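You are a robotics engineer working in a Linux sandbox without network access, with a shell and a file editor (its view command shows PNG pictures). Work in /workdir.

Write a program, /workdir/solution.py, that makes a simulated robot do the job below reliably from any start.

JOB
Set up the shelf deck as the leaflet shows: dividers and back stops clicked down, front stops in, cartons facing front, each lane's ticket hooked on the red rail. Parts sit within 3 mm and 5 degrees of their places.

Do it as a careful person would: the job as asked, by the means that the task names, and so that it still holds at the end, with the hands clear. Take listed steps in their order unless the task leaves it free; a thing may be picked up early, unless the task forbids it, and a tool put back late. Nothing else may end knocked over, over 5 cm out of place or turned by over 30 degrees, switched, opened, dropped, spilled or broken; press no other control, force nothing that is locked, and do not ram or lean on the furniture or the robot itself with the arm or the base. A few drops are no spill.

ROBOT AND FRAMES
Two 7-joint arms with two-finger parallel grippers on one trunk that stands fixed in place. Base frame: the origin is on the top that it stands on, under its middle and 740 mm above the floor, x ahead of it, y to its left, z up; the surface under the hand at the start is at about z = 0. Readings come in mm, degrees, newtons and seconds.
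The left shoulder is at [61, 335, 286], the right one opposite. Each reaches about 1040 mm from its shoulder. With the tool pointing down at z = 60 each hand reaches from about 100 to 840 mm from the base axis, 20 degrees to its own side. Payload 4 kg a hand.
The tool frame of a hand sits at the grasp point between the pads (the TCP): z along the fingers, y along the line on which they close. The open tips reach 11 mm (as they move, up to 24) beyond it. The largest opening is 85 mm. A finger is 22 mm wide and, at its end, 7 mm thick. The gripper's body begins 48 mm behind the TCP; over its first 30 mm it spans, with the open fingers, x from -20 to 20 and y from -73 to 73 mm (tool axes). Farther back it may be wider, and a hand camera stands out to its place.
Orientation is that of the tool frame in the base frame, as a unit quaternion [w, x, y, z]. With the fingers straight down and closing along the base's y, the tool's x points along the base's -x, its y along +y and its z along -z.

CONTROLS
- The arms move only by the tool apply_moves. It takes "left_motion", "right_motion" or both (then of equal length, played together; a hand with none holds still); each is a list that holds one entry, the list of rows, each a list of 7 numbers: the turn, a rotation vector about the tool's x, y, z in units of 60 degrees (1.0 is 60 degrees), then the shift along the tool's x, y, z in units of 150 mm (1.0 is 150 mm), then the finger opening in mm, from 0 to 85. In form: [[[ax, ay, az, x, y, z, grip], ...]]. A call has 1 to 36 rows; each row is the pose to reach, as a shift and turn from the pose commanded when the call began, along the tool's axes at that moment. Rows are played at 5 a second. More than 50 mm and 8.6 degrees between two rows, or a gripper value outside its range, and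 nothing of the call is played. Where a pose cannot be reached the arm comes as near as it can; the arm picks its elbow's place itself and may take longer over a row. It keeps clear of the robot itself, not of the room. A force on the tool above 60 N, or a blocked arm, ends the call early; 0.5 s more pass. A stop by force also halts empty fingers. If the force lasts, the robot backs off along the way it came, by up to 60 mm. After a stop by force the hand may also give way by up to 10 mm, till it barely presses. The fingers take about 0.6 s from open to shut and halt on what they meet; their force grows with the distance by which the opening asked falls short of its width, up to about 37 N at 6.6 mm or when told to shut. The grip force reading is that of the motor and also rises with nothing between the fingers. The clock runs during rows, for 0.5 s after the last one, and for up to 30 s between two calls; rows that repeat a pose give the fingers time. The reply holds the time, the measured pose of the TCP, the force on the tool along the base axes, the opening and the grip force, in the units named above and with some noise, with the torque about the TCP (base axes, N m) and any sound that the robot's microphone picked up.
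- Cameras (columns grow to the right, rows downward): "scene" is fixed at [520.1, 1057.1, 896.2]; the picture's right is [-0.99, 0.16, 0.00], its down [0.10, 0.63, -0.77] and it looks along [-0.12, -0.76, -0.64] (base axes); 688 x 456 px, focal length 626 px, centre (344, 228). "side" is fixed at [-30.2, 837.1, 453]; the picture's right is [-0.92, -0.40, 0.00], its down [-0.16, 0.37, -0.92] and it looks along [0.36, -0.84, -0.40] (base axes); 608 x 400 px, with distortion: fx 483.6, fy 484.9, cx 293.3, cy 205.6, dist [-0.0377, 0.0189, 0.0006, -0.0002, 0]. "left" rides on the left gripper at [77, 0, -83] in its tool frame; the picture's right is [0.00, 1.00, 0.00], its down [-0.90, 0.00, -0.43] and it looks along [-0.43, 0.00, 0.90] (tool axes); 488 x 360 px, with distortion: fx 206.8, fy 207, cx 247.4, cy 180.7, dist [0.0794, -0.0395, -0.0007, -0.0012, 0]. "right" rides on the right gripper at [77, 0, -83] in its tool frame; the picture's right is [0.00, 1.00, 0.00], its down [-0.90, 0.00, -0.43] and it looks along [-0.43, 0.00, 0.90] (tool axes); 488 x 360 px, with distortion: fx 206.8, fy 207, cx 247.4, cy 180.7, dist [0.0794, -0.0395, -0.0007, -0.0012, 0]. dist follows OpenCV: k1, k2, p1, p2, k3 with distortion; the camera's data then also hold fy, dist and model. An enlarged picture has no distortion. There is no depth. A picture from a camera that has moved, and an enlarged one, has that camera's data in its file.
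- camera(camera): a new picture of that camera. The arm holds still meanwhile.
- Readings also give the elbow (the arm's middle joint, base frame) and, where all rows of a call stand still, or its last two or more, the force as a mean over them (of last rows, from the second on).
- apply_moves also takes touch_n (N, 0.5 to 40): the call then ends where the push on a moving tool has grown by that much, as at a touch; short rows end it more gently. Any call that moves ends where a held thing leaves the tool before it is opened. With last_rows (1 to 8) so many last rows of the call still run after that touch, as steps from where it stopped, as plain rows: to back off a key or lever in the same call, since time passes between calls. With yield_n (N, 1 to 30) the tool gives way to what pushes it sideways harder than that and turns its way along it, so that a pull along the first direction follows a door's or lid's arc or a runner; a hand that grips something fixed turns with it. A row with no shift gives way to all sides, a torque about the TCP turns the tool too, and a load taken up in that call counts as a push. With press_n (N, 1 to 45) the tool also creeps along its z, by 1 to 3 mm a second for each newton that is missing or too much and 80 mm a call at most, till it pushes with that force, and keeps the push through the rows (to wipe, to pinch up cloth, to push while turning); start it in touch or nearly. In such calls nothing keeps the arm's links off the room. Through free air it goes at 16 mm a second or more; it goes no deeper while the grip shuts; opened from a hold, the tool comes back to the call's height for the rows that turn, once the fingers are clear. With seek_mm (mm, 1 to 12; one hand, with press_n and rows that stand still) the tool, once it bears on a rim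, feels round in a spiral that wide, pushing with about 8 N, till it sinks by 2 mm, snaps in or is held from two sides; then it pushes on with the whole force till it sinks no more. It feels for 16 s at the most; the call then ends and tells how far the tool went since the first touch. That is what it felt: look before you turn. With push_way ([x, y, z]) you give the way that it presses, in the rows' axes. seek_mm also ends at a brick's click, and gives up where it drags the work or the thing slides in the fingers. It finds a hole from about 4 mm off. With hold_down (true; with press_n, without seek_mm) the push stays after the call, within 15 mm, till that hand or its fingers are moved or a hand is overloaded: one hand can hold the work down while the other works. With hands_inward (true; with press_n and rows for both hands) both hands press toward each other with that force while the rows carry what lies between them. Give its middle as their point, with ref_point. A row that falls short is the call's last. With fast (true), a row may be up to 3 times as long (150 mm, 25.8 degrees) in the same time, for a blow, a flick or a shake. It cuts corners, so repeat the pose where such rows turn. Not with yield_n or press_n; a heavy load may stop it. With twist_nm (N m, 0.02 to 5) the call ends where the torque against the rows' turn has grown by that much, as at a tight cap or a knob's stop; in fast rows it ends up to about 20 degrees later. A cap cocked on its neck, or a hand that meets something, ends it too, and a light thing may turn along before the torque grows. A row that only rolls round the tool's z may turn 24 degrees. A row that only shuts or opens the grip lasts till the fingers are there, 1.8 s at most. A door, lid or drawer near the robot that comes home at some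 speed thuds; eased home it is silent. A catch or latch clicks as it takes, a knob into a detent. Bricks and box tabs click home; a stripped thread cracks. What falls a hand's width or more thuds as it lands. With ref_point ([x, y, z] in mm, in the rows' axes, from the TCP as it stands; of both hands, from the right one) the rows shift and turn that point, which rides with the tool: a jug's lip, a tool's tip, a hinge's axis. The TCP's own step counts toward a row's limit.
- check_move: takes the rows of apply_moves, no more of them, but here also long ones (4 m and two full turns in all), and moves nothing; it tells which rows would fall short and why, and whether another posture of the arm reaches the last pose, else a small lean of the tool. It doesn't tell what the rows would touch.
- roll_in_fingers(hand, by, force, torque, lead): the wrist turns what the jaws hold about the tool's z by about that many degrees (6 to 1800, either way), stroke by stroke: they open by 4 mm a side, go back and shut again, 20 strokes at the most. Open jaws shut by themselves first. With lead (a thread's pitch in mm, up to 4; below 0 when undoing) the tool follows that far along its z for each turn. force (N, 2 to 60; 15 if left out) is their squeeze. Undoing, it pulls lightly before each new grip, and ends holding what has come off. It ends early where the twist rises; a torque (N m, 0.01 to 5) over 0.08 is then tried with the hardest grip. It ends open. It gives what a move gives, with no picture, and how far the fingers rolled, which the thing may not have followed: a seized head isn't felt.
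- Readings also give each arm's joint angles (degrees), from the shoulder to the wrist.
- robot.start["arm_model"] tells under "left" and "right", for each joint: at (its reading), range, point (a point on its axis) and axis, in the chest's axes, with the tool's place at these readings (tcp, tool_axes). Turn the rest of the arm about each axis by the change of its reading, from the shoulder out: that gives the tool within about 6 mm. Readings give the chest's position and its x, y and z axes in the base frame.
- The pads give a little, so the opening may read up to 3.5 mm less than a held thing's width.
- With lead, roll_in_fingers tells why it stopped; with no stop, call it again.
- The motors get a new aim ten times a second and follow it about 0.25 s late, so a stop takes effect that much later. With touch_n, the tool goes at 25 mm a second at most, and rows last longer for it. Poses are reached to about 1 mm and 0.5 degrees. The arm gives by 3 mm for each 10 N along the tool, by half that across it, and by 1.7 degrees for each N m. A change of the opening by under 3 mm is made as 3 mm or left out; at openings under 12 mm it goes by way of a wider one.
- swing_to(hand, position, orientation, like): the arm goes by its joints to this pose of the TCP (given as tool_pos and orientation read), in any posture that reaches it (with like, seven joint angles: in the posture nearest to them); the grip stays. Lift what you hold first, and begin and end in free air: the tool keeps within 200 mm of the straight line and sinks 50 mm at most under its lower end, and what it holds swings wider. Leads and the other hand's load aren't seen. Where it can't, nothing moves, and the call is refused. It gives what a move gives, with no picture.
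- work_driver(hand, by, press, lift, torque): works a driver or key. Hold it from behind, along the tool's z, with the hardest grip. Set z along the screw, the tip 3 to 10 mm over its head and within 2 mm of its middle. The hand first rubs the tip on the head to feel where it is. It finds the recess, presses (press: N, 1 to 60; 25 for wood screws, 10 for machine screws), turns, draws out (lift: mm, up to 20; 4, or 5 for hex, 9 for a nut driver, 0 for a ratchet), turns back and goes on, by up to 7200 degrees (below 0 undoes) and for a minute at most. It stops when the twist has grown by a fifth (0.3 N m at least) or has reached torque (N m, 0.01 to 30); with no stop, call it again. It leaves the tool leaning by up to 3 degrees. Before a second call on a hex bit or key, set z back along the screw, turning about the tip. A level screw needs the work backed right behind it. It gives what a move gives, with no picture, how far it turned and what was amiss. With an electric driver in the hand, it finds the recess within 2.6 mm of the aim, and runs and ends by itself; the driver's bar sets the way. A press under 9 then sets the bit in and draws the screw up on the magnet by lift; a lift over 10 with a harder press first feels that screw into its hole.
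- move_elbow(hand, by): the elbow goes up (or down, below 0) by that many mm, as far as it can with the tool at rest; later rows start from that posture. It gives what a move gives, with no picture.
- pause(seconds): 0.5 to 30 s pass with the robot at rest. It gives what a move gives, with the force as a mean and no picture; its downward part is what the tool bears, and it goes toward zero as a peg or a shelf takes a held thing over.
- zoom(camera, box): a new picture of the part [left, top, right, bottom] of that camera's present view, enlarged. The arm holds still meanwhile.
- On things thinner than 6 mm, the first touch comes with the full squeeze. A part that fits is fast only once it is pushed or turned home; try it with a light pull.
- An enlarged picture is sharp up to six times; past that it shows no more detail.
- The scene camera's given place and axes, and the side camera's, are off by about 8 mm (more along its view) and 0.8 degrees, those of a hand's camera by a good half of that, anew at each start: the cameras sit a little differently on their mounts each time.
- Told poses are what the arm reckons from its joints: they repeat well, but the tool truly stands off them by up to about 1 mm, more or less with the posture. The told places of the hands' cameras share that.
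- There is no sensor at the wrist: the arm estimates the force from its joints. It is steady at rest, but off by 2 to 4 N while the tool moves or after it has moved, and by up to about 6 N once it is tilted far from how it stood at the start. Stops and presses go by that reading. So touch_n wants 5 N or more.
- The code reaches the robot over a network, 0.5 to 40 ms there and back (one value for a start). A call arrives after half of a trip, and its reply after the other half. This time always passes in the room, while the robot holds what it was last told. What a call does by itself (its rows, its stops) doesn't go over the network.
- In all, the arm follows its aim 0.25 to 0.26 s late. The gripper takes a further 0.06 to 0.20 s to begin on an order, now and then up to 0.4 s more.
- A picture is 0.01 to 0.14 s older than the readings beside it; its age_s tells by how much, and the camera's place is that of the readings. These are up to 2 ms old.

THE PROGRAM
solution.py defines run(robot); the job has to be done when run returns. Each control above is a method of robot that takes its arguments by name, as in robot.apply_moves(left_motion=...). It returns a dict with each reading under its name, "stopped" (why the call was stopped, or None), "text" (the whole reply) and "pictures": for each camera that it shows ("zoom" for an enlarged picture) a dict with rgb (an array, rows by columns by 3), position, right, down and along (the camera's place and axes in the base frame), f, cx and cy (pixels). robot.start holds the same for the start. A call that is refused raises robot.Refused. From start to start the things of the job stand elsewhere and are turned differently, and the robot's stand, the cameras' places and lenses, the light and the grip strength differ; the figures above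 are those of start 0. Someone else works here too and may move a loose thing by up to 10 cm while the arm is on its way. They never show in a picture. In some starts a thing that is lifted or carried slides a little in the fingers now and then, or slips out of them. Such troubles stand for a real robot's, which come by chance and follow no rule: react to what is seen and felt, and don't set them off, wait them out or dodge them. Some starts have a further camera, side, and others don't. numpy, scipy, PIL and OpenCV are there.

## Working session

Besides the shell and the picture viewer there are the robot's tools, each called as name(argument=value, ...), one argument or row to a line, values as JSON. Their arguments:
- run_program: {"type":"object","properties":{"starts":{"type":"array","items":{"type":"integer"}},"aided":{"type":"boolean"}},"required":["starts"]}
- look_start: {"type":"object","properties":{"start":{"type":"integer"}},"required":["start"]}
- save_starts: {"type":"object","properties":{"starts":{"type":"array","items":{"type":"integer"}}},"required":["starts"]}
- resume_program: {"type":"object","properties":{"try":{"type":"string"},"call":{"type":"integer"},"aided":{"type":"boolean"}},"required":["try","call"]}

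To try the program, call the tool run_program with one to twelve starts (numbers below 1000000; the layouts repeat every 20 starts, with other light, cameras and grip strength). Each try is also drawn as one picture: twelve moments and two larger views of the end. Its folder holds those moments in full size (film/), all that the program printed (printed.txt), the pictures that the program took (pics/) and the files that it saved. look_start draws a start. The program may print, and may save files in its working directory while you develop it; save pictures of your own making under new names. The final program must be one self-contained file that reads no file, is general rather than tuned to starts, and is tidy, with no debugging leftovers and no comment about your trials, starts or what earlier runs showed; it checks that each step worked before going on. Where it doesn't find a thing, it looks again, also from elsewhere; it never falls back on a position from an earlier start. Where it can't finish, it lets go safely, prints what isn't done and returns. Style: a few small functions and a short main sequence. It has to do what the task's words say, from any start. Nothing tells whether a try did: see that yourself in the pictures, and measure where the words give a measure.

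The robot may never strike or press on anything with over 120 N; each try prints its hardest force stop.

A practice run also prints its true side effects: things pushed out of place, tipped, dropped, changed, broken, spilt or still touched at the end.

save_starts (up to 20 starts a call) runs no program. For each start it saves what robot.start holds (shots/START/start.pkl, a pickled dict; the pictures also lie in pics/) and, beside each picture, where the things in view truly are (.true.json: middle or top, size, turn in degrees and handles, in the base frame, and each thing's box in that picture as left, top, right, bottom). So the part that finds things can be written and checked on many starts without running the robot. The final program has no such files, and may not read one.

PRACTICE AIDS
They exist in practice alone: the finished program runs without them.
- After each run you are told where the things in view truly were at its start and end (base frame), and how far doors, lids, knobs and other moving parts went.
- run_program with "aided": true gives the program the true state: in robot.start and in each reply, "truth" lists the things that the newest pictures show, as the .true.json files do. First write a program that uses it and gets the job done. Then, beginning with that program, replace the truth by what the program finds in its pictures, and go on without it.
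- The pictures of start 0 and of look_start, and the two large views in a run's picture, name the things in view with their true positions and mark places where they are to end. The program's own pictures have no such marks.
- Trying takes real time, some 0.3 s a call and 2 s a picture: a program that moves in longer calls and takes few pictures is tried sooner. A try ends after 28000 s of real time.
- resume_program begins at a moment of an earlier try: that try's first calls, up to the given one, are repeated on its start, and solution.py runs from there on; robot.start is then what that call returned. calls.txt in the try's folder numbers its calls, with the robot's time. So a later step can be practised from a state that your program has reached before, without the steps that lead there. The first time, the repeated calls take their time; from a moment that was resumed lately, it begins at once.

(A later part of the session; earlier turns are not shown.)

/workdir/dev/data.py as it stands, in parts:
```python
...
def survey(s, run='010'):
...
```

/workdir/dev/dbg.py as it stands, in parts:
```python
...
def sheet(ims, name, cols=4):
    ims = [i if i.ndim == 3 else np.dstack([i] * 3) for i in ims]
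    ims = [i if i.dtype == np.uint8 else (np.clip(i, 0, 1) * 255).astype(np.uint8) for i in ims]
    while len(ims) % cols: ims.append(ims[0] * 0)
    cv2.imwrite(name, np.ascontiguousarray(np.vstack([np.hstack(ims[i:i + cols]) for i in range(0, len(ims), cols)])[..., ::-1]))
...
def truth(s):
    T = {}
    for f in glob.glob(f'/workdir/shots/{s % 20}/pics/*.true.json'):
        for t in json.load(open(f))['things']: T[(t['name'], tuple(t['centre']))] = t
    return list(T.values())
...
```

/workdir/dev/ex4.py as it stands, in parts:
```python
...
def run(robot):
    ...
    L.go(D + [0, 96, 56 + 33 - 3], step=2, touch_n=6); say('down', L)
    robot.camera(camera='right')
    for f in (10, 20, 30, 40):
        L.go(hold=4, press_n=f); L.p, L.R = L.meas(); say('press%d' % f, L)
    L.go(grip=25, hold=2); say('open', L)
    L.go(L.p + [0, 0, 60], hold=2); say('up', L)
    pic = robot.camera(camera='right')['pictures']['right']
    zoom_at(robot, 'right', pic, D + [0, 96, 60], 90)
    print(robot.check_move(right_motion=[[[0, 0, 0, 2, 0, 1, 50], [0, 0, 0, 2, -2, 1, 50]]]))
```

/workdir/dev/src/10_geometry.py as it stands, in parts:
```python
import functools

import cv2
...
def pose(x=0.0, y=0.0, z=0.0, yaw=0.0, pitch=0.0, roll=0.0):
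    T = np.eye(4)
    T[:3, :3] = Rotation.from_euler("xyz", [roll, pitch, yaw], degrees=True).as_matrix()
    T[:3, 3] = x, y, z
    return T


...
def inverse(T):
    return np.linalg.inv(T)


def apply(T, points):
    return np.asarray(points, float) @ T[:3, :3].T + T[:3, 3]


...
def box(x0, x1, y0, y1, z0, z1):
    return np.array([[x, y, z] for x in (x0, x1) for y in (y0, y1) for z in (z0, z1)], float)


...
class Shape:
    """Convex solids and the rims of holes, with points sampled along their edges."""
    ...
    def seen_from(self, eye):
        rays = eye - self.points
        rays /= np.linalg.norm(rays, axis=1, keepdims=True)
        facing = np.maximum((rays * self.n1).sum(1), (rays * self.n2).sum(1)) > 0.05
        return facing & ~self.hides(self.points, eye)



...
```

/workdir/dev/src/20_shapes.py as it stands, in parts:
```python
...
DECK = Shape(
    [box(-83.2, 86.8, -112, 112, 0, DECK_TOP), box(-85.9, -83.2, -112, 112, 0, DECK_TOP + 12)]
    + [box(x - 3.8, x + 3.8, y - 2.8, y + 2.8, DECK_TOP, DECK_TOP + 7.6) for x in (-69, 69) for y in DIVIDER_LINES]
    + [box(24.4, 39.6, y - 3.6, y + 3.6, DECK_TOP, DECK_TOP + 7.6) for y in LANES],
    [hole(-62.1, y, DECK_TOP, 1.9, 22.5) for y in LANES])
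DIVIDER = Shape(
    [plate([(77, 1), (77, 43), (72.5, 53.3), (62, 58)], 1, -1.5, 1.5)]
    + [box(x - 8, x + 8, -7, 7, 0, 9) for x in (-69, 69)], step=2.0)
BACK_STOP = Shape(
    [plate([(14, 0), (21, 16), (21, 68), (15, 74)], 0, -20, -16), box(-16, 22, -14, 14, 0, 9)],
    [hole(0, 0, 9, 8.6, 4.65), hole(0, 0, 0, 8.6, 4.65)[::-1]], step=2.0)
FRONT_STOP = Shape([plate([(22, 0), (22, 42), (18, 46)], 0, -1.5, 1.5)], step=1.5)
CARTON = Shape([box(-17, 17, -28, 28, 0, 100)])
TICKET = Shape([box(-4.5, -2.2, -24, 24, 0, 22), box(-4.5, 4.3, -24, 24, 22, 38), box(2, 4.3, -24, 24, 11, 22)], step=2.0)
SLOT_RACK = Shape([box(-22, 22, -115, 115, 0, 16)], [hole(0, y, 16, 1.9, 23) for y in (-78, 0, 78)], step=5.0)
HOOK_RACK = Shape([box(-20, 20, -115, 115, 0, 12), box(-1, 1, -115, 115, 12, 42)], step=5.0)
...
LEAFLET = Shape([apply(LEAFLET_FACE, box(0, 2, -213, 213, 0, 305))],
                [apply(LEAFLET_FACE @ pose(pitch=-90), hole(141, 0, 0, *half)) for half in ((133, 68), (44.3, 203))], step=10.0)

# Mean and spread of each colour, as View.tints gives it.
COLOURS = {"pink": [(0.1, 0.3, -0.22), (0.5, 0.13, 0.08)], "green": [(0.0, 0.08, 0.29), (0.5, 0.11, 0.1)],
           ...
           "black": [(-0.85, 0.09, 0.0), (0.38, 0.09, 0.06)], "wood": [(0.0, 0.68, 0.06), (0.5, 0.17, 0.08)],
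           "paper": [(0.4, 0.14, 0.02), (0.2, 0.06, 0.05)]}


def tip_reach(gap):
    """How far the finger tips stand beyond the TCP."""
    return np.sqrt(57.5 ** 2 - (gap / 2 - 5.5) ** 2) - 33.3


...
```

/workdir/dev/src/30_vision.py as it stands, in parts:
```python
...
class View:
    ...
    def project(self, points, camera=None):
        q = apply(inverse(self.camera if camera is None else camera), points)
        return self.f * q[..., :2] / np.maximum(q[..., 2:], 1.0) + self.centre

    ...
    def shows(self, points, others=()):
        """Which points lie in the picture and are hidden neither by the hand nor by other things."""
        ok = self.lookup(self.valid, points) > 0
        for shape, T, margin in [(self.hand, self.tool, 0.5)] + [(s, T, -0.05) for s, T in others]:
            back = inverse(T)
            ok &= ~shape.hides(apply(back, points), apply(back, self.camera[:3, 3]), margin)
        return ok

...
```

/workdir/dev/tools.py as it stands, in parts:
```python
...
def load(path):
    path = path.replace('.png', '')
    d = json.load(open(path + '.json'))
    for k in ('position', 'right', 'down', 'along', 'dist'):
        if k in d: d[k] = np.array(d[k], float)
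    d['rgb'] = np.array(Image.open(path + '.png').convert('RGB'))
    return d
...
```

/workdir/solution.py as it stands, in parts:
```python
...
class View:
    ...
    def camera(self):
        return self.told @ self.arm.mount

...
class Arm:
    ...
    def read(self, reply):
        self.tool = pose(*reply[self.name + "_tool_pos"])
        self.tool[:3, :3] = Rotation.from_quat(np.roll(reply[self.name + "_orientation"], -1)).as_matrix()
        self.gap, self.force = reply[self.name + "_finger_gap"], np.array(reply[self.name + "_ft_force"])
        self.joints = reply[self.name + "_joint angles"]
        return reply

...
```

View /workdir/view/a.png

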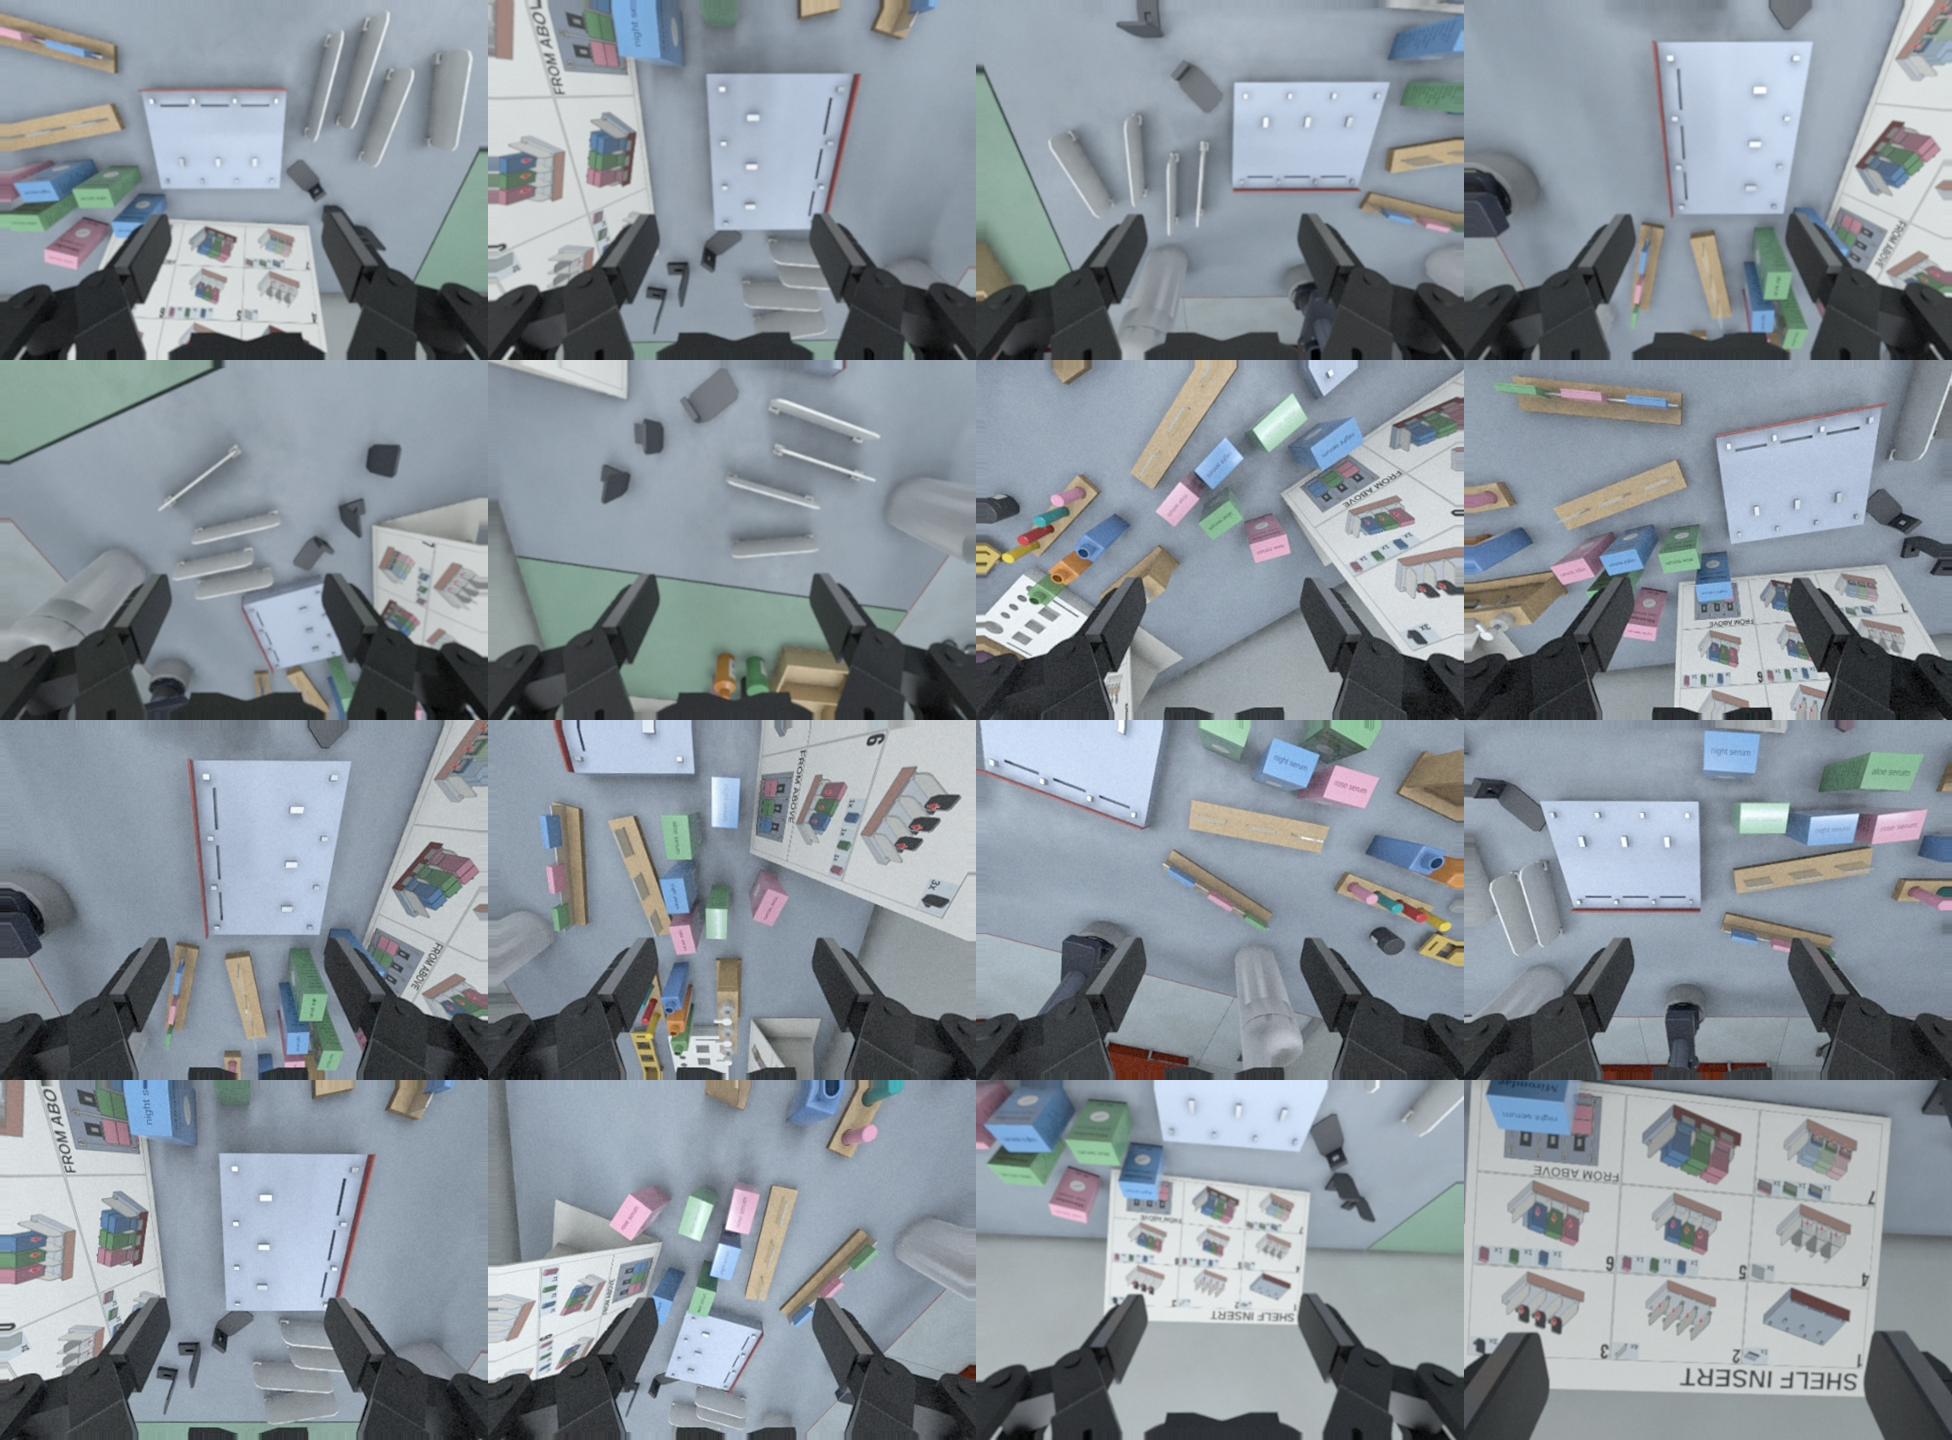

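```bash
cd /workdir; for r in 005_start0 006_start0 007_start0; do echo == $r; cut -c1-420 runs/$r/printed.txt | tail -32; done
```

```text
== 005_start0
tcp [374.  70. 200.] err [-0.5  0.  -0. ] [-0.2 -0.1 -0.1] None [16.4, 31.3, -26.1, 90.7, 3.5, 72.7, 137.9]
tcp [287.  70. 156.] err [ 0.4 -0.4  0.6] [0.  0.2 0.2] None [56.4, 13.3, -9.2, 128.6, 35.5, 35.2, 86.2]
tcp [330.  30. 191.] err [-0.1  0.3 -0.2] [ 0.2 -0.1  0. ] None [46.3, 20.8, -6.8, 104.4, 8.5, 55.6, 77.5]
tcp [370.  74. 200.] err [ 0.2 -0.1 -0. ] [-0.  -0.1  0.1] None [26.9, 15.0, -2.7, 113.1, -17.9, 45.6, 72.6]
tcp [370. -13. 156.] err [-0.4 -0.3  0.1] [-0.1 -0.1  0.1] None [61.1, 40.5, 10.5, 80.1, 5.2, 75.7, 35.9]
tcp [410.  30. 191.] err [-0.   0.1  0.7] [-0.   0.2  0.1] None [53.1, 30.2, 19.4, 89.6, -9.9, 66.3, 13.6]
tcp [366.  70. 200.] err [-0.3 -0.2 -0.1] [-0.2  0.1 -0. ] None [81.5, 15.0, 39.9, 116.6, 1.4, 40.1, -44.5]
tcp [429.  70. 169.] err [-0.4 -0.4 -0.2] [-0.2  0.1  0.1] None [47.7, 33.9, 25.6, 90.0, -19.4, 68.8, -16.1]
tcp [370.  28. 195.] err [ 0.  -0.6  0.3] [ 0.   0.1 -0.2] None [47.0, 23.0, 4.6, 99.4, -2.7, 57.3, 48.6]
tcp [440. 213. 156.] err [-0.2 -0.5  0.4] [ 0.2 -0.  -0.2] None [27.9, 23.4, 10.3, 108.0, 0.3, 50.2, 71.2]
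tcp [414. 224. 156.] err [-0.2 -0.7  0.3] [-0.   0.  -0.2] None [18.7, 18.6, -1.6, 115.7, 6.7, 43.9, 109.8]
tcp [450. 250. 161.] err [-0.1  0.  -0. ] [0.1 0.1 0.1] None [0.8, 33.2, -13.3, 92.9, 3.9, 69.9, 165.3]
tcp [289. 406. 163.] err [ 0.1 -0.3  0.4] [-0.2  0.1 -0. ] None [-42.5, 23.6, -39.0, 117.9, 17.5, 65.6, 172.9]
tcp [249. 339. 146.] err [0.2 0.2 0.2] [ 0.1  0.  -0. ] None [-2.0, 4.4, -32.2, 144.7, 32.9, 41.7, 48.0]
tcp [ 221. -210.  173.] err [0.2 0.3 0.4] [ 0.  -0.2  0. ] None [-30.2, 30.3, -73.9, 125.0, 16.6, 62.5, 124.9]
tcp [ 120. -210.  150.] err [47.   1.  11.8] [ 0.  20.8  0.2] None [-55.0, 16.1, -118.8, 144.9, 25.3, 44.3, 96.8]
tcp [ 161. -165.  162.] err [48.1  0.2 -4.7] [15.5 13.3 -4.2] None [-83.2, -30.0, -106.7, 123.9, -24.9, 65.2, 124.4]
tcp [ 194. -232.  173.] err [ 50.2   0.3 -16.6] [18.7 -4.6  7. ] None [-127.8, -29.6, -102.0, 132.6, -40.2, 73.6, 126.7]
tcp [ 215. -142.  156.] err [ 43.    0.2 -22.9] [19.  -5.  -6.8] None [-98.8, -54.7, -107.3, 105.2, -33.8, 88.5, 87.3]
tcp [ 250. -181.  162.] err [ 42.4  -0.3 -35.5] [ 10.1 -17.8  -2.7] None [-114.6, -63.2, -99.9, 104.0, -41.6, 99.3, 63.1]
tcp [ 256. -223.  162.] err [ 42.   -0.2 -37.4] [ -4.6 -20.2   1.2] None [-125.8, -65.4, -96.6, 107.8, -44.0, 102.5, 35.8]
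== 006_start0
above 8.6 [340.1, 69.8, 70.0] F [-0.7, -0.9, -0.6] T [-0.04, -0.28, 0.06] gap 0.0 29.8 None ["left joints allow a turn about the tool's z of: [280.0, -200.0]"] []
deck 10.8 [340.0, 69.5, 58.0] F [-0.3, 0.0, 1.9] T [-0.29, -0.04, 0.01] gap 0.0 29.6 stopped in row 8 (left hand): the force on the tool changed by as much as was asked; the commanded pose now lies on the row's line, as far along as the tool got ["left joints allow a turn about the tool's z of: [280.0, -200.0]", "stopped in row 8 (left hand): the force on the tool changed by as much as was asked; the commanded pose n
table 20.9 [329.1, 500.1, 23.8] F [0.0, 0.0, 1.8] T [-0.41, -0.01, 0.2] gap 0.0 29.0 stopped in row 10 (left hand): the force on the tool changed by as much as was asked; the commanded pose now lies on the row's line, as far along as the tool got ["left joints allow a turn about the tool's z of: [210.0, -280.0]", "stopped in row 10 (left hand): the force on the tool changed by as much as was asked; the commanded pose
table34 26.4 [330.5, 500.5, 23.3] F [-1.5, -0.2, 1.5] T [-0.34, -0.34, 0.22] gap 34.0 0.1 stopped in row 12 (left hand): the force on the tool changed by as much as was asked; the commanded pose now lies on the row's line, as far along as the tool got ["left joints allow a turn about the tool's z of: [210.0, -280.0]", "stopped in row 12 (left hand): the force on the tool changed by as much as was asked; the commanded
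table56 32.3 [329.5, 499.9, 19.8] F [0.1, 1.0, 0.7] T [-0.28, -0.05, 0.09] gap 55.9 0.1 stopped in row 13 (left hand): the force on the tool changed by as much as was asked; the commanded pose now lies on the row's line, as far along as the tool got ["left joints allow a turn about the tool's z of: [220.0, -280.0]", "stopped in row 13 (left hand): the force on the tool changed by as much as was asked; the commanded p
around 40.3 [268.0, 405.1, 55.7] F [0.0, 0.8, 1.2] T [-0.4, -0.13, 0.0] gap 24.8 0.0 None ["left joints allow a turn about the tool's z of: [230.0, -140.0]"] []
grip 41.6 [268.0, 405.1, 55.6] F [0.0, 0.7, 1.0] T [-0.4, -0.11, 0.02] gap 3.0 31.9 None ["left joints allow a turn about the tool's z of: [230.0, -140.0]"] []
lift 42.7 [267.1, 405.6, 169.9] F [0.4, -0.2, 0.7] T [-0.11, -0.15, -0.16] gap 3.0 32.3 None ["left joints allow a turn about the tool's z of: [190.0, -210.0]"] []
hover 46.3 [353.9, 165.9, 103.4] F [-0.4, -0.2, -0.1] T [-0.06, -0.1, 0.22] gap 3.0 31.5 None ["left joints allow a turn about the tool's z of: [290.0, -220.0]"] []
tcp [251.  94. 209.] err [0.1 0.4 0.2] [ 0.2 -0.  -0.1] None [35.6, 26.2, -55.5, 111.5, 56.2, 50.7, 93.2]
down 52.0 [354.4, 165.9, 91.0] F [-0.6, -0.6, 1.4] T [-0.06, -0.13, -0.03] gap 3.0 32.1 stopped in row 9 (left hand): the force on the tool changed by as much as was asked; the commanded pose now lies on the row's line, as far along as the tool got ["left joints allow a turn about the tool's z of: [280.0, -190.0]", "stopped in row 9 (left hand): the force on the tool changed by as much as was asked; the commanded pos
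press10 53.5 [354.6, 165.6, 90.9] F [-1.9, 0.6, 11.7] T [0.02, -0.04, -0.03] gap 3.0 31.9 None ["left joints allow a turn about the tool's z of: [280.0, -190.0]"] []
press20 55.0 [354.4, 166.0, 89.6] F [-3.0, 2.8, 19.9] T [-0.19, 0.03, -0.07] gap 3.0 31.9 None ["left joints allow a turn about the tool's z of: [280.0, -190.0]", 'heard: snap'] ['heard']
press30 56.5 [354.4, 165.9, 89.6] F [-4.2, 4.0, 28.1] T [-0.19, 0.08, -0.06] gap 3.0 31.6 None ["left joints allow a turn about the tool's z of: [280.0, -190.0]"] []
press40 58.0 [354.4, 165.9, 89.6] F [-5.6, 5.4, 38.9] T [-0.19, 0.12, -0.07] gap 3.0 31.7 None ["left joints allow a turn about the tool's z of: [280.0, -190.0]"] []
open 59.7 [354.8, 166.0, 89.5] F [-0.6, -0.1, 0.5] T [-0.31, -0.21, 0.04] gap 24.8 0.0 None ["left joints allow a turn about the tool's z of: [280.0, -190.0]"] []
up 61.0 [354.5, 166.1, 135.3] F [0.0, -0.6, 1.4] T [-0.17, -0.19, -0.12] gap 24.8 0.2 None ["left joints allow a turn about the tool's z of: [290.0, -190.0]"] []
{'stopped': None, 'text': "right hand would fall short: row 1, 2 (row 1: the arm would meet the robot's body; short by 64.0 mm and 0.0 degrees; no clear posture reaches the last pose from here; it does with the tool turned by [4.0, 28.0, 9.0] degrees about the base axes)", 'right hand would fall short': "row 1, 2 (row 1: the arm would meet the robot's body; short by 64.0 mm and 0.0 degrees; no clear posture reaches t
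== 007_start0
a [420.1, 149.8, 200.0] [0.001, -0.001, 1.0, 0.001] 3.7
b [420.1, 149.5, 200.1] [-0.001, 0.708, -0.706, -0.002] 3.7
c [420.0, 149.5, 199.9] [-0.001, 0.708, -0.706, -0.002] 45.1
d [420.0, 149.5, 199.9] [-0.001, 0.708, -0.706, -0.002] 85.1
above 13.8 [339.6, 69.9, 70.1] F [0.0, -0.4, 1.6] gap 0.0 29.1  None
deck 16.1 [339.8, 69.6, 57.9] F [-0.6, 0.2, 1.9] gap 0.0 29.9 stopped in row 9 (left hand): the force on the tool changed  None
press 17.6 [339.9, 69.6, 57.8] F [-6.7, 6.2, 39.9] gap 0.0 29.8  None
pause 19.1 [339.9, 69.5, 57.8] F [-6.3, 6.9, 40.1] gap 0.0 30.0  None
still 20.4 [340.0, 69.5, 57.8] F [-7.0, 8.5, 41.5] gap 0.0 30.1  None
up30 21.8 [339.8, 69.7, 70.8] F [0.2, 0.8, 0.0] gap 0.0 28.9  None
pause 23.2 [339.9, 69.7, 70.9] F [0.4, 0.8, -0.1] gap 0.0 30.0  None
up60 24.6 [339.8, 69.8, 101.3] F [-0.1, 0.6, 1.1] gap 0.0 29.3  None
nudge 25.6 [339.8, 69.8, 101.2] F [0.0, 0.7, 1.0] gap 0.0 30.0  None
nudge 26.8 [340.8, 69.7, 101.0] F [-0.2, 0.7, 0.4] gap 0.0 29.8  None
nudge 27.9 [340.8, 69.6, 101.0] F [-0.2, 0.6, 0.2] gap 0.0 29.7  None
nudge 29.0 [340.8, 69.6, 101.0] F [-0.3, 0.9, 0.2] gap 0.0 29.8  None
```

```bash
cd /workdir; python3 - <<'E'
import pickle, numpy as np
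for s in range(20):
    d=pickle.load(open(f'shots/{s}/start.pkl','rb'))
    print(s,d['left_tool_pos'],d['right_tool_pos'],d['left_orientation'],d['right_orientation'],d['chest position'])
E
python3 - <<'E'
import sys; sys.path.insert(0,'/workdir/dev')
from data import *
ims=[]
for s in (0,4,7,9):
    D,w,z=survey(s)
    tr=truth(s)
    for t in [t for t in tr if 'ticket' in t['name']][:1]:
        print(t)
        c=np.array(t['centre'],float)
        for v in w['left'][:6]+w['right']:
            if v.shows(c[None])[0]:
                u,vv=v.project(c).astype(int); 
                im=cv2.getRectSubPix(v.rgb,(60,60),(float(u),float(vv))); ims.append(cv2.resize(im,None,fx=3,fy=3,interpolation=cv2.INTER_CUBIC))
sheet(ims,'/workdir/view/a.png',10)
E
```

```text
0 [435.3, 147.7, 319.5] [479.3, -256.1, 300.7] [0.0, 0.0, 1.0, 0.0] [0.0, 0.0, 1.0, 0.0] [-0.0, 0.2, 285.9]
1 [447.0, 401.8, 265.3] [369.6, -70.0, 343.8] [0.0, 0.0, 1.0, 0.0] [0.0, -0.001, 1.0, -0.001] [0.1, -0.0, 285.8]
2 [437.8, 141.1, 342.7] [427.9, -168.7, 262.1] [0.0, 0.0, 1.0, 0.0] [0.0, 0.0, 1.0, 0.0] [-0.1, -0.1, 285.7]
3 [438.7, 137.6, 318.3] [494.5, -227.5, 254.5] [0.0, 0.0, 1.0, 0.0] [0.001, 0.001, 1.0, 0.001] [0.1, 0.0, 285.8]
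4 [441.6, 127.6, 275.1] [423.8, -179.1, 348.0] [0.0, 0.0, 1.0, 0.0] [0.0, 0.0, 1.0, 0.0] [0.1, 0.0, 285.8]
5 [441.3, 129.1, 314.4] [480.2, -254.7, 270.2] [0.0, 0.0, 1.0, 0.0] [0.0, 0.0, 1.0, 0.0] [-0.0, -0.0, 285.7]
6 [416.0, 350.2, 351.4] [368.9, -73.9, 339.2] [0.001, -0.002, 1.0, 0.0] [0.0, -0.001, 1.0, 0.0] [0.1, 0.0, 285.9]
7 [453.5, 298.7, 352.7] [375.9, -15.9, 255.9] [0.0, 0.0, 1.0, 0.001] [0.0, 0.0, 1.0, 0.0] [-0.0, -0.1, 285.7]
8 [446.5, 111.2, 281.8] [467.1, -278.4, 291.9] [0.0, -0.001, 1.0, -0.001] [0.0, 0.0, 1.0, 0.0] [0.0, 0.0, 285.8]
9 [426.8, 171.1, 321.5] [424.6, -176.7, 322.7] [0.0, 0.0, 1.0, 0.0] [0.0, 0.0, 1.0, 0.0] [-0.0, 0.1, 285.8]
10 [438.1, 140.9, 298.7] [433.0, -155.6, 266.5] [0.001, 0.0, 1.0, 0.0] [0.001, 0.0, 1.0, 0.0] [-0.0, -0.1, 285.7]
11 [408.1, 211.7, 314.2] [431.1, -159.1, 314.8] [0.001, 0.002, 1.0, 0.0] [0.0, 0.0, 1.0, 0.0] [-0.0, -0.0, 286.0]
12 [425.1, 173.6, 348.3] [434.3, -153.0, 273.7] [0.0, -0.001, 1.0, 0.0] [0.0, 0.001, 1.0, -0.001] [0.1, 0.0, 285.6]
13 [424.5, 176.5, 347.5] [431.4, -159.1, 329.1] [0.0, 0.0, 1.0, 0.0] [0.001, -0.001, 1.0, 0.0] [0.1, 0.1, 285.9]
14 [495.0, 375.3, 277.1] [375.9, -14.7, 284.3] [-0.001, 0.0, 1.0, 0.001] [0.0, 0.0, 1.0, 0.0] [0.0, -0.0, 285.8]
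15 [452.3, 369.3, 263.2] [374.8, -33.2, 305.4] [0.001, 0.001, 1.0, 0.001] [-0.001, 0.0, 1.0, 0.0] [0.1, -0.1, 285.7]
16 [435.1, 149.7, 291.7] [481.3, -252.9, 305.7] [0.0, -0.001, 1.0, 0.0] [0.0, 0.0, 1.0, 0.001] [-0.0, 0.0, 285.7]
17 [494.3, 226.0, 289.7] [504.2, -203.4, 280.5] [0.0, 0.0, 1.0, 0.0] [0.001, 0.0, 1.0, 0.0] [-0.0, -0.0, 285.8]
18 [401.9, 224.3, 333.6] [438.0, -139.4, 296.3] [0.001, -0.002, 1.0, 0.001] [0.0, -0.001, 1.0, 0.0] [0.2, -0.1, 285.8]
19 [428.9, 164.6, 258.6] [425.4, -173.6, 329.7] [-0.001, -0.001, 1.0, 0.001] [0.0, 0.001, 1.0, -0.001] [-0.0, 0.2, 286.0]
{'name': 'price ticket', 'centre': [199.0, -210.0, 39.0], 'size': [48.0, 9.0, 38.0], 'yaw': -103.0, 'tilt': 0, 'foot_top_z': [20.0, 58.0]}
{'name': 'price ticket', 'centre': [197.0, -196.0, 39.0], 'size': [48.0, 9.0, 38.0], 'yaw': -104.0, 'tilt': 0, 'foot_top_z': [20.0, 58.0]}
{'name': 'price ticket', 'centre': [127.0, 12.0, 39.0], 'size': [48.0, 9.0, 38.0], 'yaw': -86.0, 'tilt': 0, 'foot_top_z': [20.0, 58.0]}
{'name': 'price ticket', 'centre': [194.0, -143.0, 39.0], 'size': [48.0, 9.0, 38.0], 'yaw': -70.0, 'tilt': 0, 'foot_top_z': [20.0, 58.0]}
```

View /workdir/view/a.png

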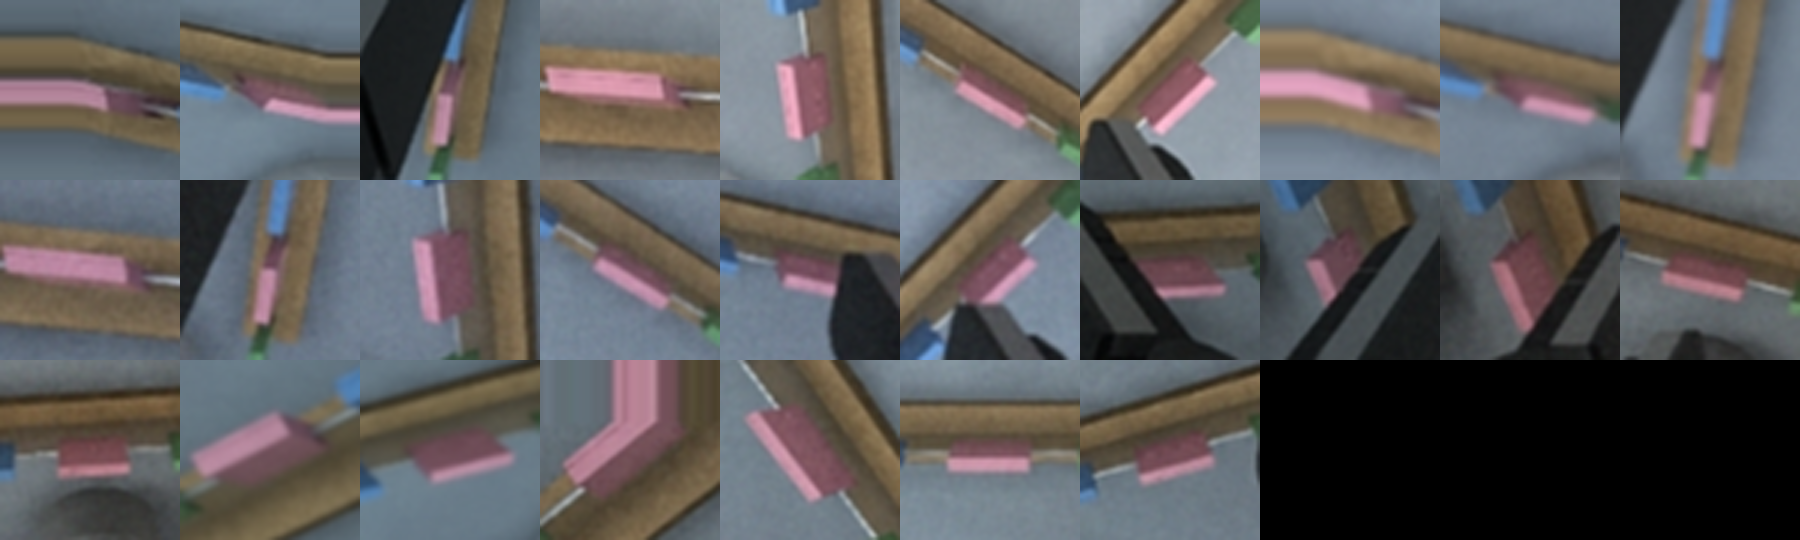

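```bash
cd /workdir
cat > dev/build.sh <<'E'
#!/bin/sh
# build.sh [final] [extra.py ...]: concatenates the program's parts into solution.py; "final" drops the lines marked #DEV
cd /workdir
python3 - "$@" <<'PY'
import glob, sys
args = sys.argv[1:]
final = args[:1] == ["final"]
files = sorted(glob.glob("dev/src/*.py")) + ([] if final else ["dev/notes.py"]) + args[final:]
text = "\n\n\n".join(open(f).read().strip("\n") for f in files) + "\n"
if final:
    text = "".join(line for line in text.splitlines(True) if "#DEV" not in line)
compile(text, "solution.py", "exec")
open("solution.py", "w").write(text)
print(len(text.splitlines()), "lines")
PY
E
cat > dev/notes.py <<'E'
import time as _time, pickle as _pickle
_T0 = _time.time()
_STATE = {"clock": 0.0, "calls": 0}


def xyz(T):
    return np.r_[T[:3, 3], Rotation.from_matrix(T[:3, :3]).as_euler("xyz", degrees=True)[::-1]]


def note(*items):
    def show(v):
        if isinstance(v, np.ndarray) and v.shape == (4, 4):
            v = xyz(v)
        if isinstance(v, (np.ndarray, tuple, list)):
            return "[" + " ".join(show(a) for a in v) + "]"
        return "%.2f" % v if isinstance(v, (float, np.floating)) and abs(v) < 3 else "%.1f" % v if isinstance(v, (float, np.floating)) else str(v)
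    with open("log.txt", "a") as f:
        f.write("%4d c%-3d %5.1f " % (_time.time() - _T0, _STATE["calls"], _STATE["clock"]) + " ".join(show(v) for v in items) + "\n")


def shot(name, views, items):
    ims = []
    for view in views:
        im = np.ascontiguousarray((255 * (view.rgb / 255.) ** 0.8).astype(np.uint8))
        for shape, T in items:
            ok = shape.seen_from(apply(inverse(T), view.camera[:3, 3]))
            for u, v in np.rint(view.project(apply(T, shape.points[ok]))).astype(int):
                if 0 <= u < im.shape[1] and 0 <= v < im.shape[0]:
                    im[v, u] = (255, 255, 0) if shape is not DECK else (255, 0, 255)
        ims.append(cv2.resize(im, (488, 360)))
    cv2.imwrite("s%03d_%s.jpg" % (_STATE["calls"], name.replace(" ", "")), np.hstack(ims)[..., ::-1], [cv2.IMWRITE_JPEG_QUALITY, 92])


class Counted:
    """Counts the calls to the robot."""

    def __init__(self, robot):
        self.robot, self.start, self.Refused = robot, robot.start, robot.Refused

    def __getattr__(self, name):
        def call(**arguments):
            _STATE["calls"] += 1
            reply = getattr(self.robot, name)(**arguments)
            _STATE["clock"] = reply.get("clock", _STATE["clock"])
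            if reply.get("heard"):
                note("   heard", reply["heard"])
            if reply.get("stopped") and "as much as was asked" not in reply["stopped"]:
                note("   STOPPED", reply["stopped"][:300])
            if name == "check_move" and "fall short" in reply["text"]:
                note("   check:", reply["text"][:260])
            return reply
        return call


def keep(scene):
    """Saves what a resumed run needs."""
    state = dict(mounts=[a.mount for a in scene.arms], lens=[a.lens for a in scene.arms], eyes=[a.eye for a in scene.arms], shoulders=[a.shoulder for a in scene.arms],
                 things=[(t.kind.name, t.colour, t.pose, t.seat) for t in scene.things], lanes=getattr(scene, "lanes", None))
    _pickle.dump(state, open("state%03d.pkl" % _STATE["calls"], "wb"))
E
cat > dev/src/25_kinds.py <<'E'
class Grasp:
    """The tool's pose in a part's frame, the width between the pads and how poor a hold it is."""

    def __init__(self, T, width, cost=0.0):
        self.pose, self.width, self.cost = T, width, cost

    def opening(self, slack):
        return max(13, round(self.width + slack))


def pinches(axis, width, point, over, cost=0.0):
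    """Grasps from all round that close along one of a part's axes, with the tips so far over a point."""
    y, u, v = np.roll(np.eye(3), -axis, axis=0)
    grasps = []
    for angle, flip in itertools.product(np.radians(range(0, 360, 10)), (1, -1)):
        z = np.cos(angle) * u + np.sin(angle) * v
        T = pose(*(point + (over - tip_reach(width)) * z))
        T[:3, :3] = np.c_[np.cross(flip * y, z), flip * y, z]
        grasps.append(Grasp(T, width, cost))
    return grasps


def printed(x, ys, zs, marked):
    """A face of a part as points, its normal, and which of the points carry a pale mark."""
    y, z = (a.ravel() for a in np.meshgrid(np.linspace(*ys, 24), np.linspace(*zs, 24)))
    return np.c_[np.full(y.size, x), y, z], np.array([np.sign(x), 0, 0]), marked(y, z)


@dataclasses.dataclass(eq=False)
class Kind:
    name: str
    shape: Shape
    grasps: list = ()
    hover: float = 0.0          # height over its place at which a part is lined up
    entry: float = 0.0          # height at which it would land on a rim if it were out of line
    clicks: bool = False
    soft: bool = False
    prints: list = ()           # faces that tell its front from its back
    two_sided: bool = False


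DECKS, LEAFLETS = Kind("deck", DECK), Kind("leaflet", LEAFLET)
SLOT_RACKS, HOOK_RACKS = Kind("rack of the front stops", SLOT_RACK), Kind("rack of the tickets", HOOK_RACK)
DIVIDERS = Kind(
    "divider", DIVIDER, hover=28, entry=7.6, clicks=True, two_sided=True,
    grasps=pinches(1, 3, (0, 0, 47), 12) + pinches(1, 3, (-25, 0, 47), 12, 4) + pinches(1, 3, (25, 0, 47), 12, 4)
    + pinches(2, 57, (0, 0, 29.5), 0, 6))
BACK_STOPS = Kind(
    "back stop", BACK_STOP, hover=64, entry=7.6, clicks=True,
    grasps=pinches(0, 4, (-18, 0, 63), 11) + pinches(1, 42, (-18, 0, 60), 6, 6)
    + pinches(1, 28, (10, 0, 4.5), 12, 3) + pinches(2, 9, (14, 0, 4.5), 10, 2))
FRONT_STOPS = Kind(
    "front stop", FRONT_STOP, hover=72, entry=10, two_sided=True,
    grasps=pinches(0, 3, (0, 0, 37), 9) + pinches(1, 44, (0, 0, 34), 6, 3) + pinches(1, 44, (0, 0, 16), 0.7, 6))
CARTONS = Kind(
    "carton", CARTON, hover=106, entry=36, soft=True,
    grasps=pinches(0, 34, (0, 0, 90), 8) + pinches(1, 56, (0, 0, 90), 8) + pinches(0, 34, (0, 0, 90), 2, 2)
    + pinches(1, 56, (0, 0, 90), 2, 2) + pinches(0, 34, (0, 0, 40), 8, 4) + pinches(1, 56, (0, 0, 40), 8, 4),
    prints=[printed(-17, (-24, 24), (16, 64), lambda y, z: np.hypot(y, z - 44) < 12.5),
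            printed(17, (-24, 24), (4, 58), lambda y, z: (abs(y) < 17) & (abs(z - 28) < 14))])
TICKETS = Kind(
    "ticket", TICKET, hover=40, entry=22,
    grasps=pinches(1, 48, (-7, 0, 31), 5) + pinches(0, 8.8, (0, 0, 31), 5, 2) + pinches(1, 48, (0, 0, 10), 1, 6),
    prints=[printed(-4.5, (-23, 23), (1, 37), lambda y, z: (abs(y) < 20) & (abs(z - 19) < 12))])


@dataclasses.dataclass(eq=False)
class Thing:
    kind: Kind
    colour: str
    pose: np.ndarray
    seat: np.ndarray = None     # its place on the deck, once it sits there

    @property
    def shape(self):
        return self.kind.shape

    @property
    def corners(self):
        return apply(self.pose, self.shape.corners)

    @property
    def middle(self):
        return apply(self.pose, self.shape.middle)
E
python3 - <<'E'
import re
p='/workdir/dev/src/10_geometry.py'; s=open(p).read()
s=s.replace("import functools\n","import dataclasses\nimport functools\nimport itertools\n")
s=s.replace("eye)\n\n\n\ndef gap","eye)\n\n\ndef gap")
open(p,'w').write(s)
p='/workdir/dev/src/20_shapes.py'; s=open(p).read()
s=s.replace(''',
           "paper": [(0.4, 0.14, 0.02), (0.2, 0.06, 0.05)]}''',"}")
s=s.replace("# Mean and spread","COLUMN = Shape([box(-55, 55, -55, 55, 0, 330)], step=20.0)\nTRUNK = Shape([box(-50, 50, -50, 50, 0, 140)], step=20.0)\n\n# Mean and spread")
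open(p,'w').write(s)
E
cat > dev/t11.py <<'E'
import sys; sys.path.insert(0,'dev')
from data import *
# carton prints: rectified faces
ims=[]
for s in (0,4,7):
    D,w,z=survey(s); V=w['left'][:6]+w['right']
    for t in [t for t in truth(s) if 'carton' in t['name']][:4]:
        T=pose(t['centre'][0],t['centre'][1],0,t['yaw']+90)
        for x in (-17,17):
            y,zz=np.meshgrid(np.linspace(28,-28,56),np.linspace(100,0,100)); P=apply(T,np.c_[np.full(y.size,x),y.ravel(),zz.ravel()])
            def good(v):
                r=v.camera[:3,3]-P.mean(0); return (T[:3,0]@r*np.sign(x))/np.linalg.norm(r)**2*v.shows(P[::37]).mean()
            v=max(V,key=good)
            ims.append(cv2.resize(cv2.remap(v.rgb,v.project(P).astype(np.float32).reshape(100,56,2),None,cv2.INTER_LINEAR),None,fx=2,fy=2))
sheet(ims,'view/a.png',8)
E
python3 dev/t11.py
```

```text
(no output)
```

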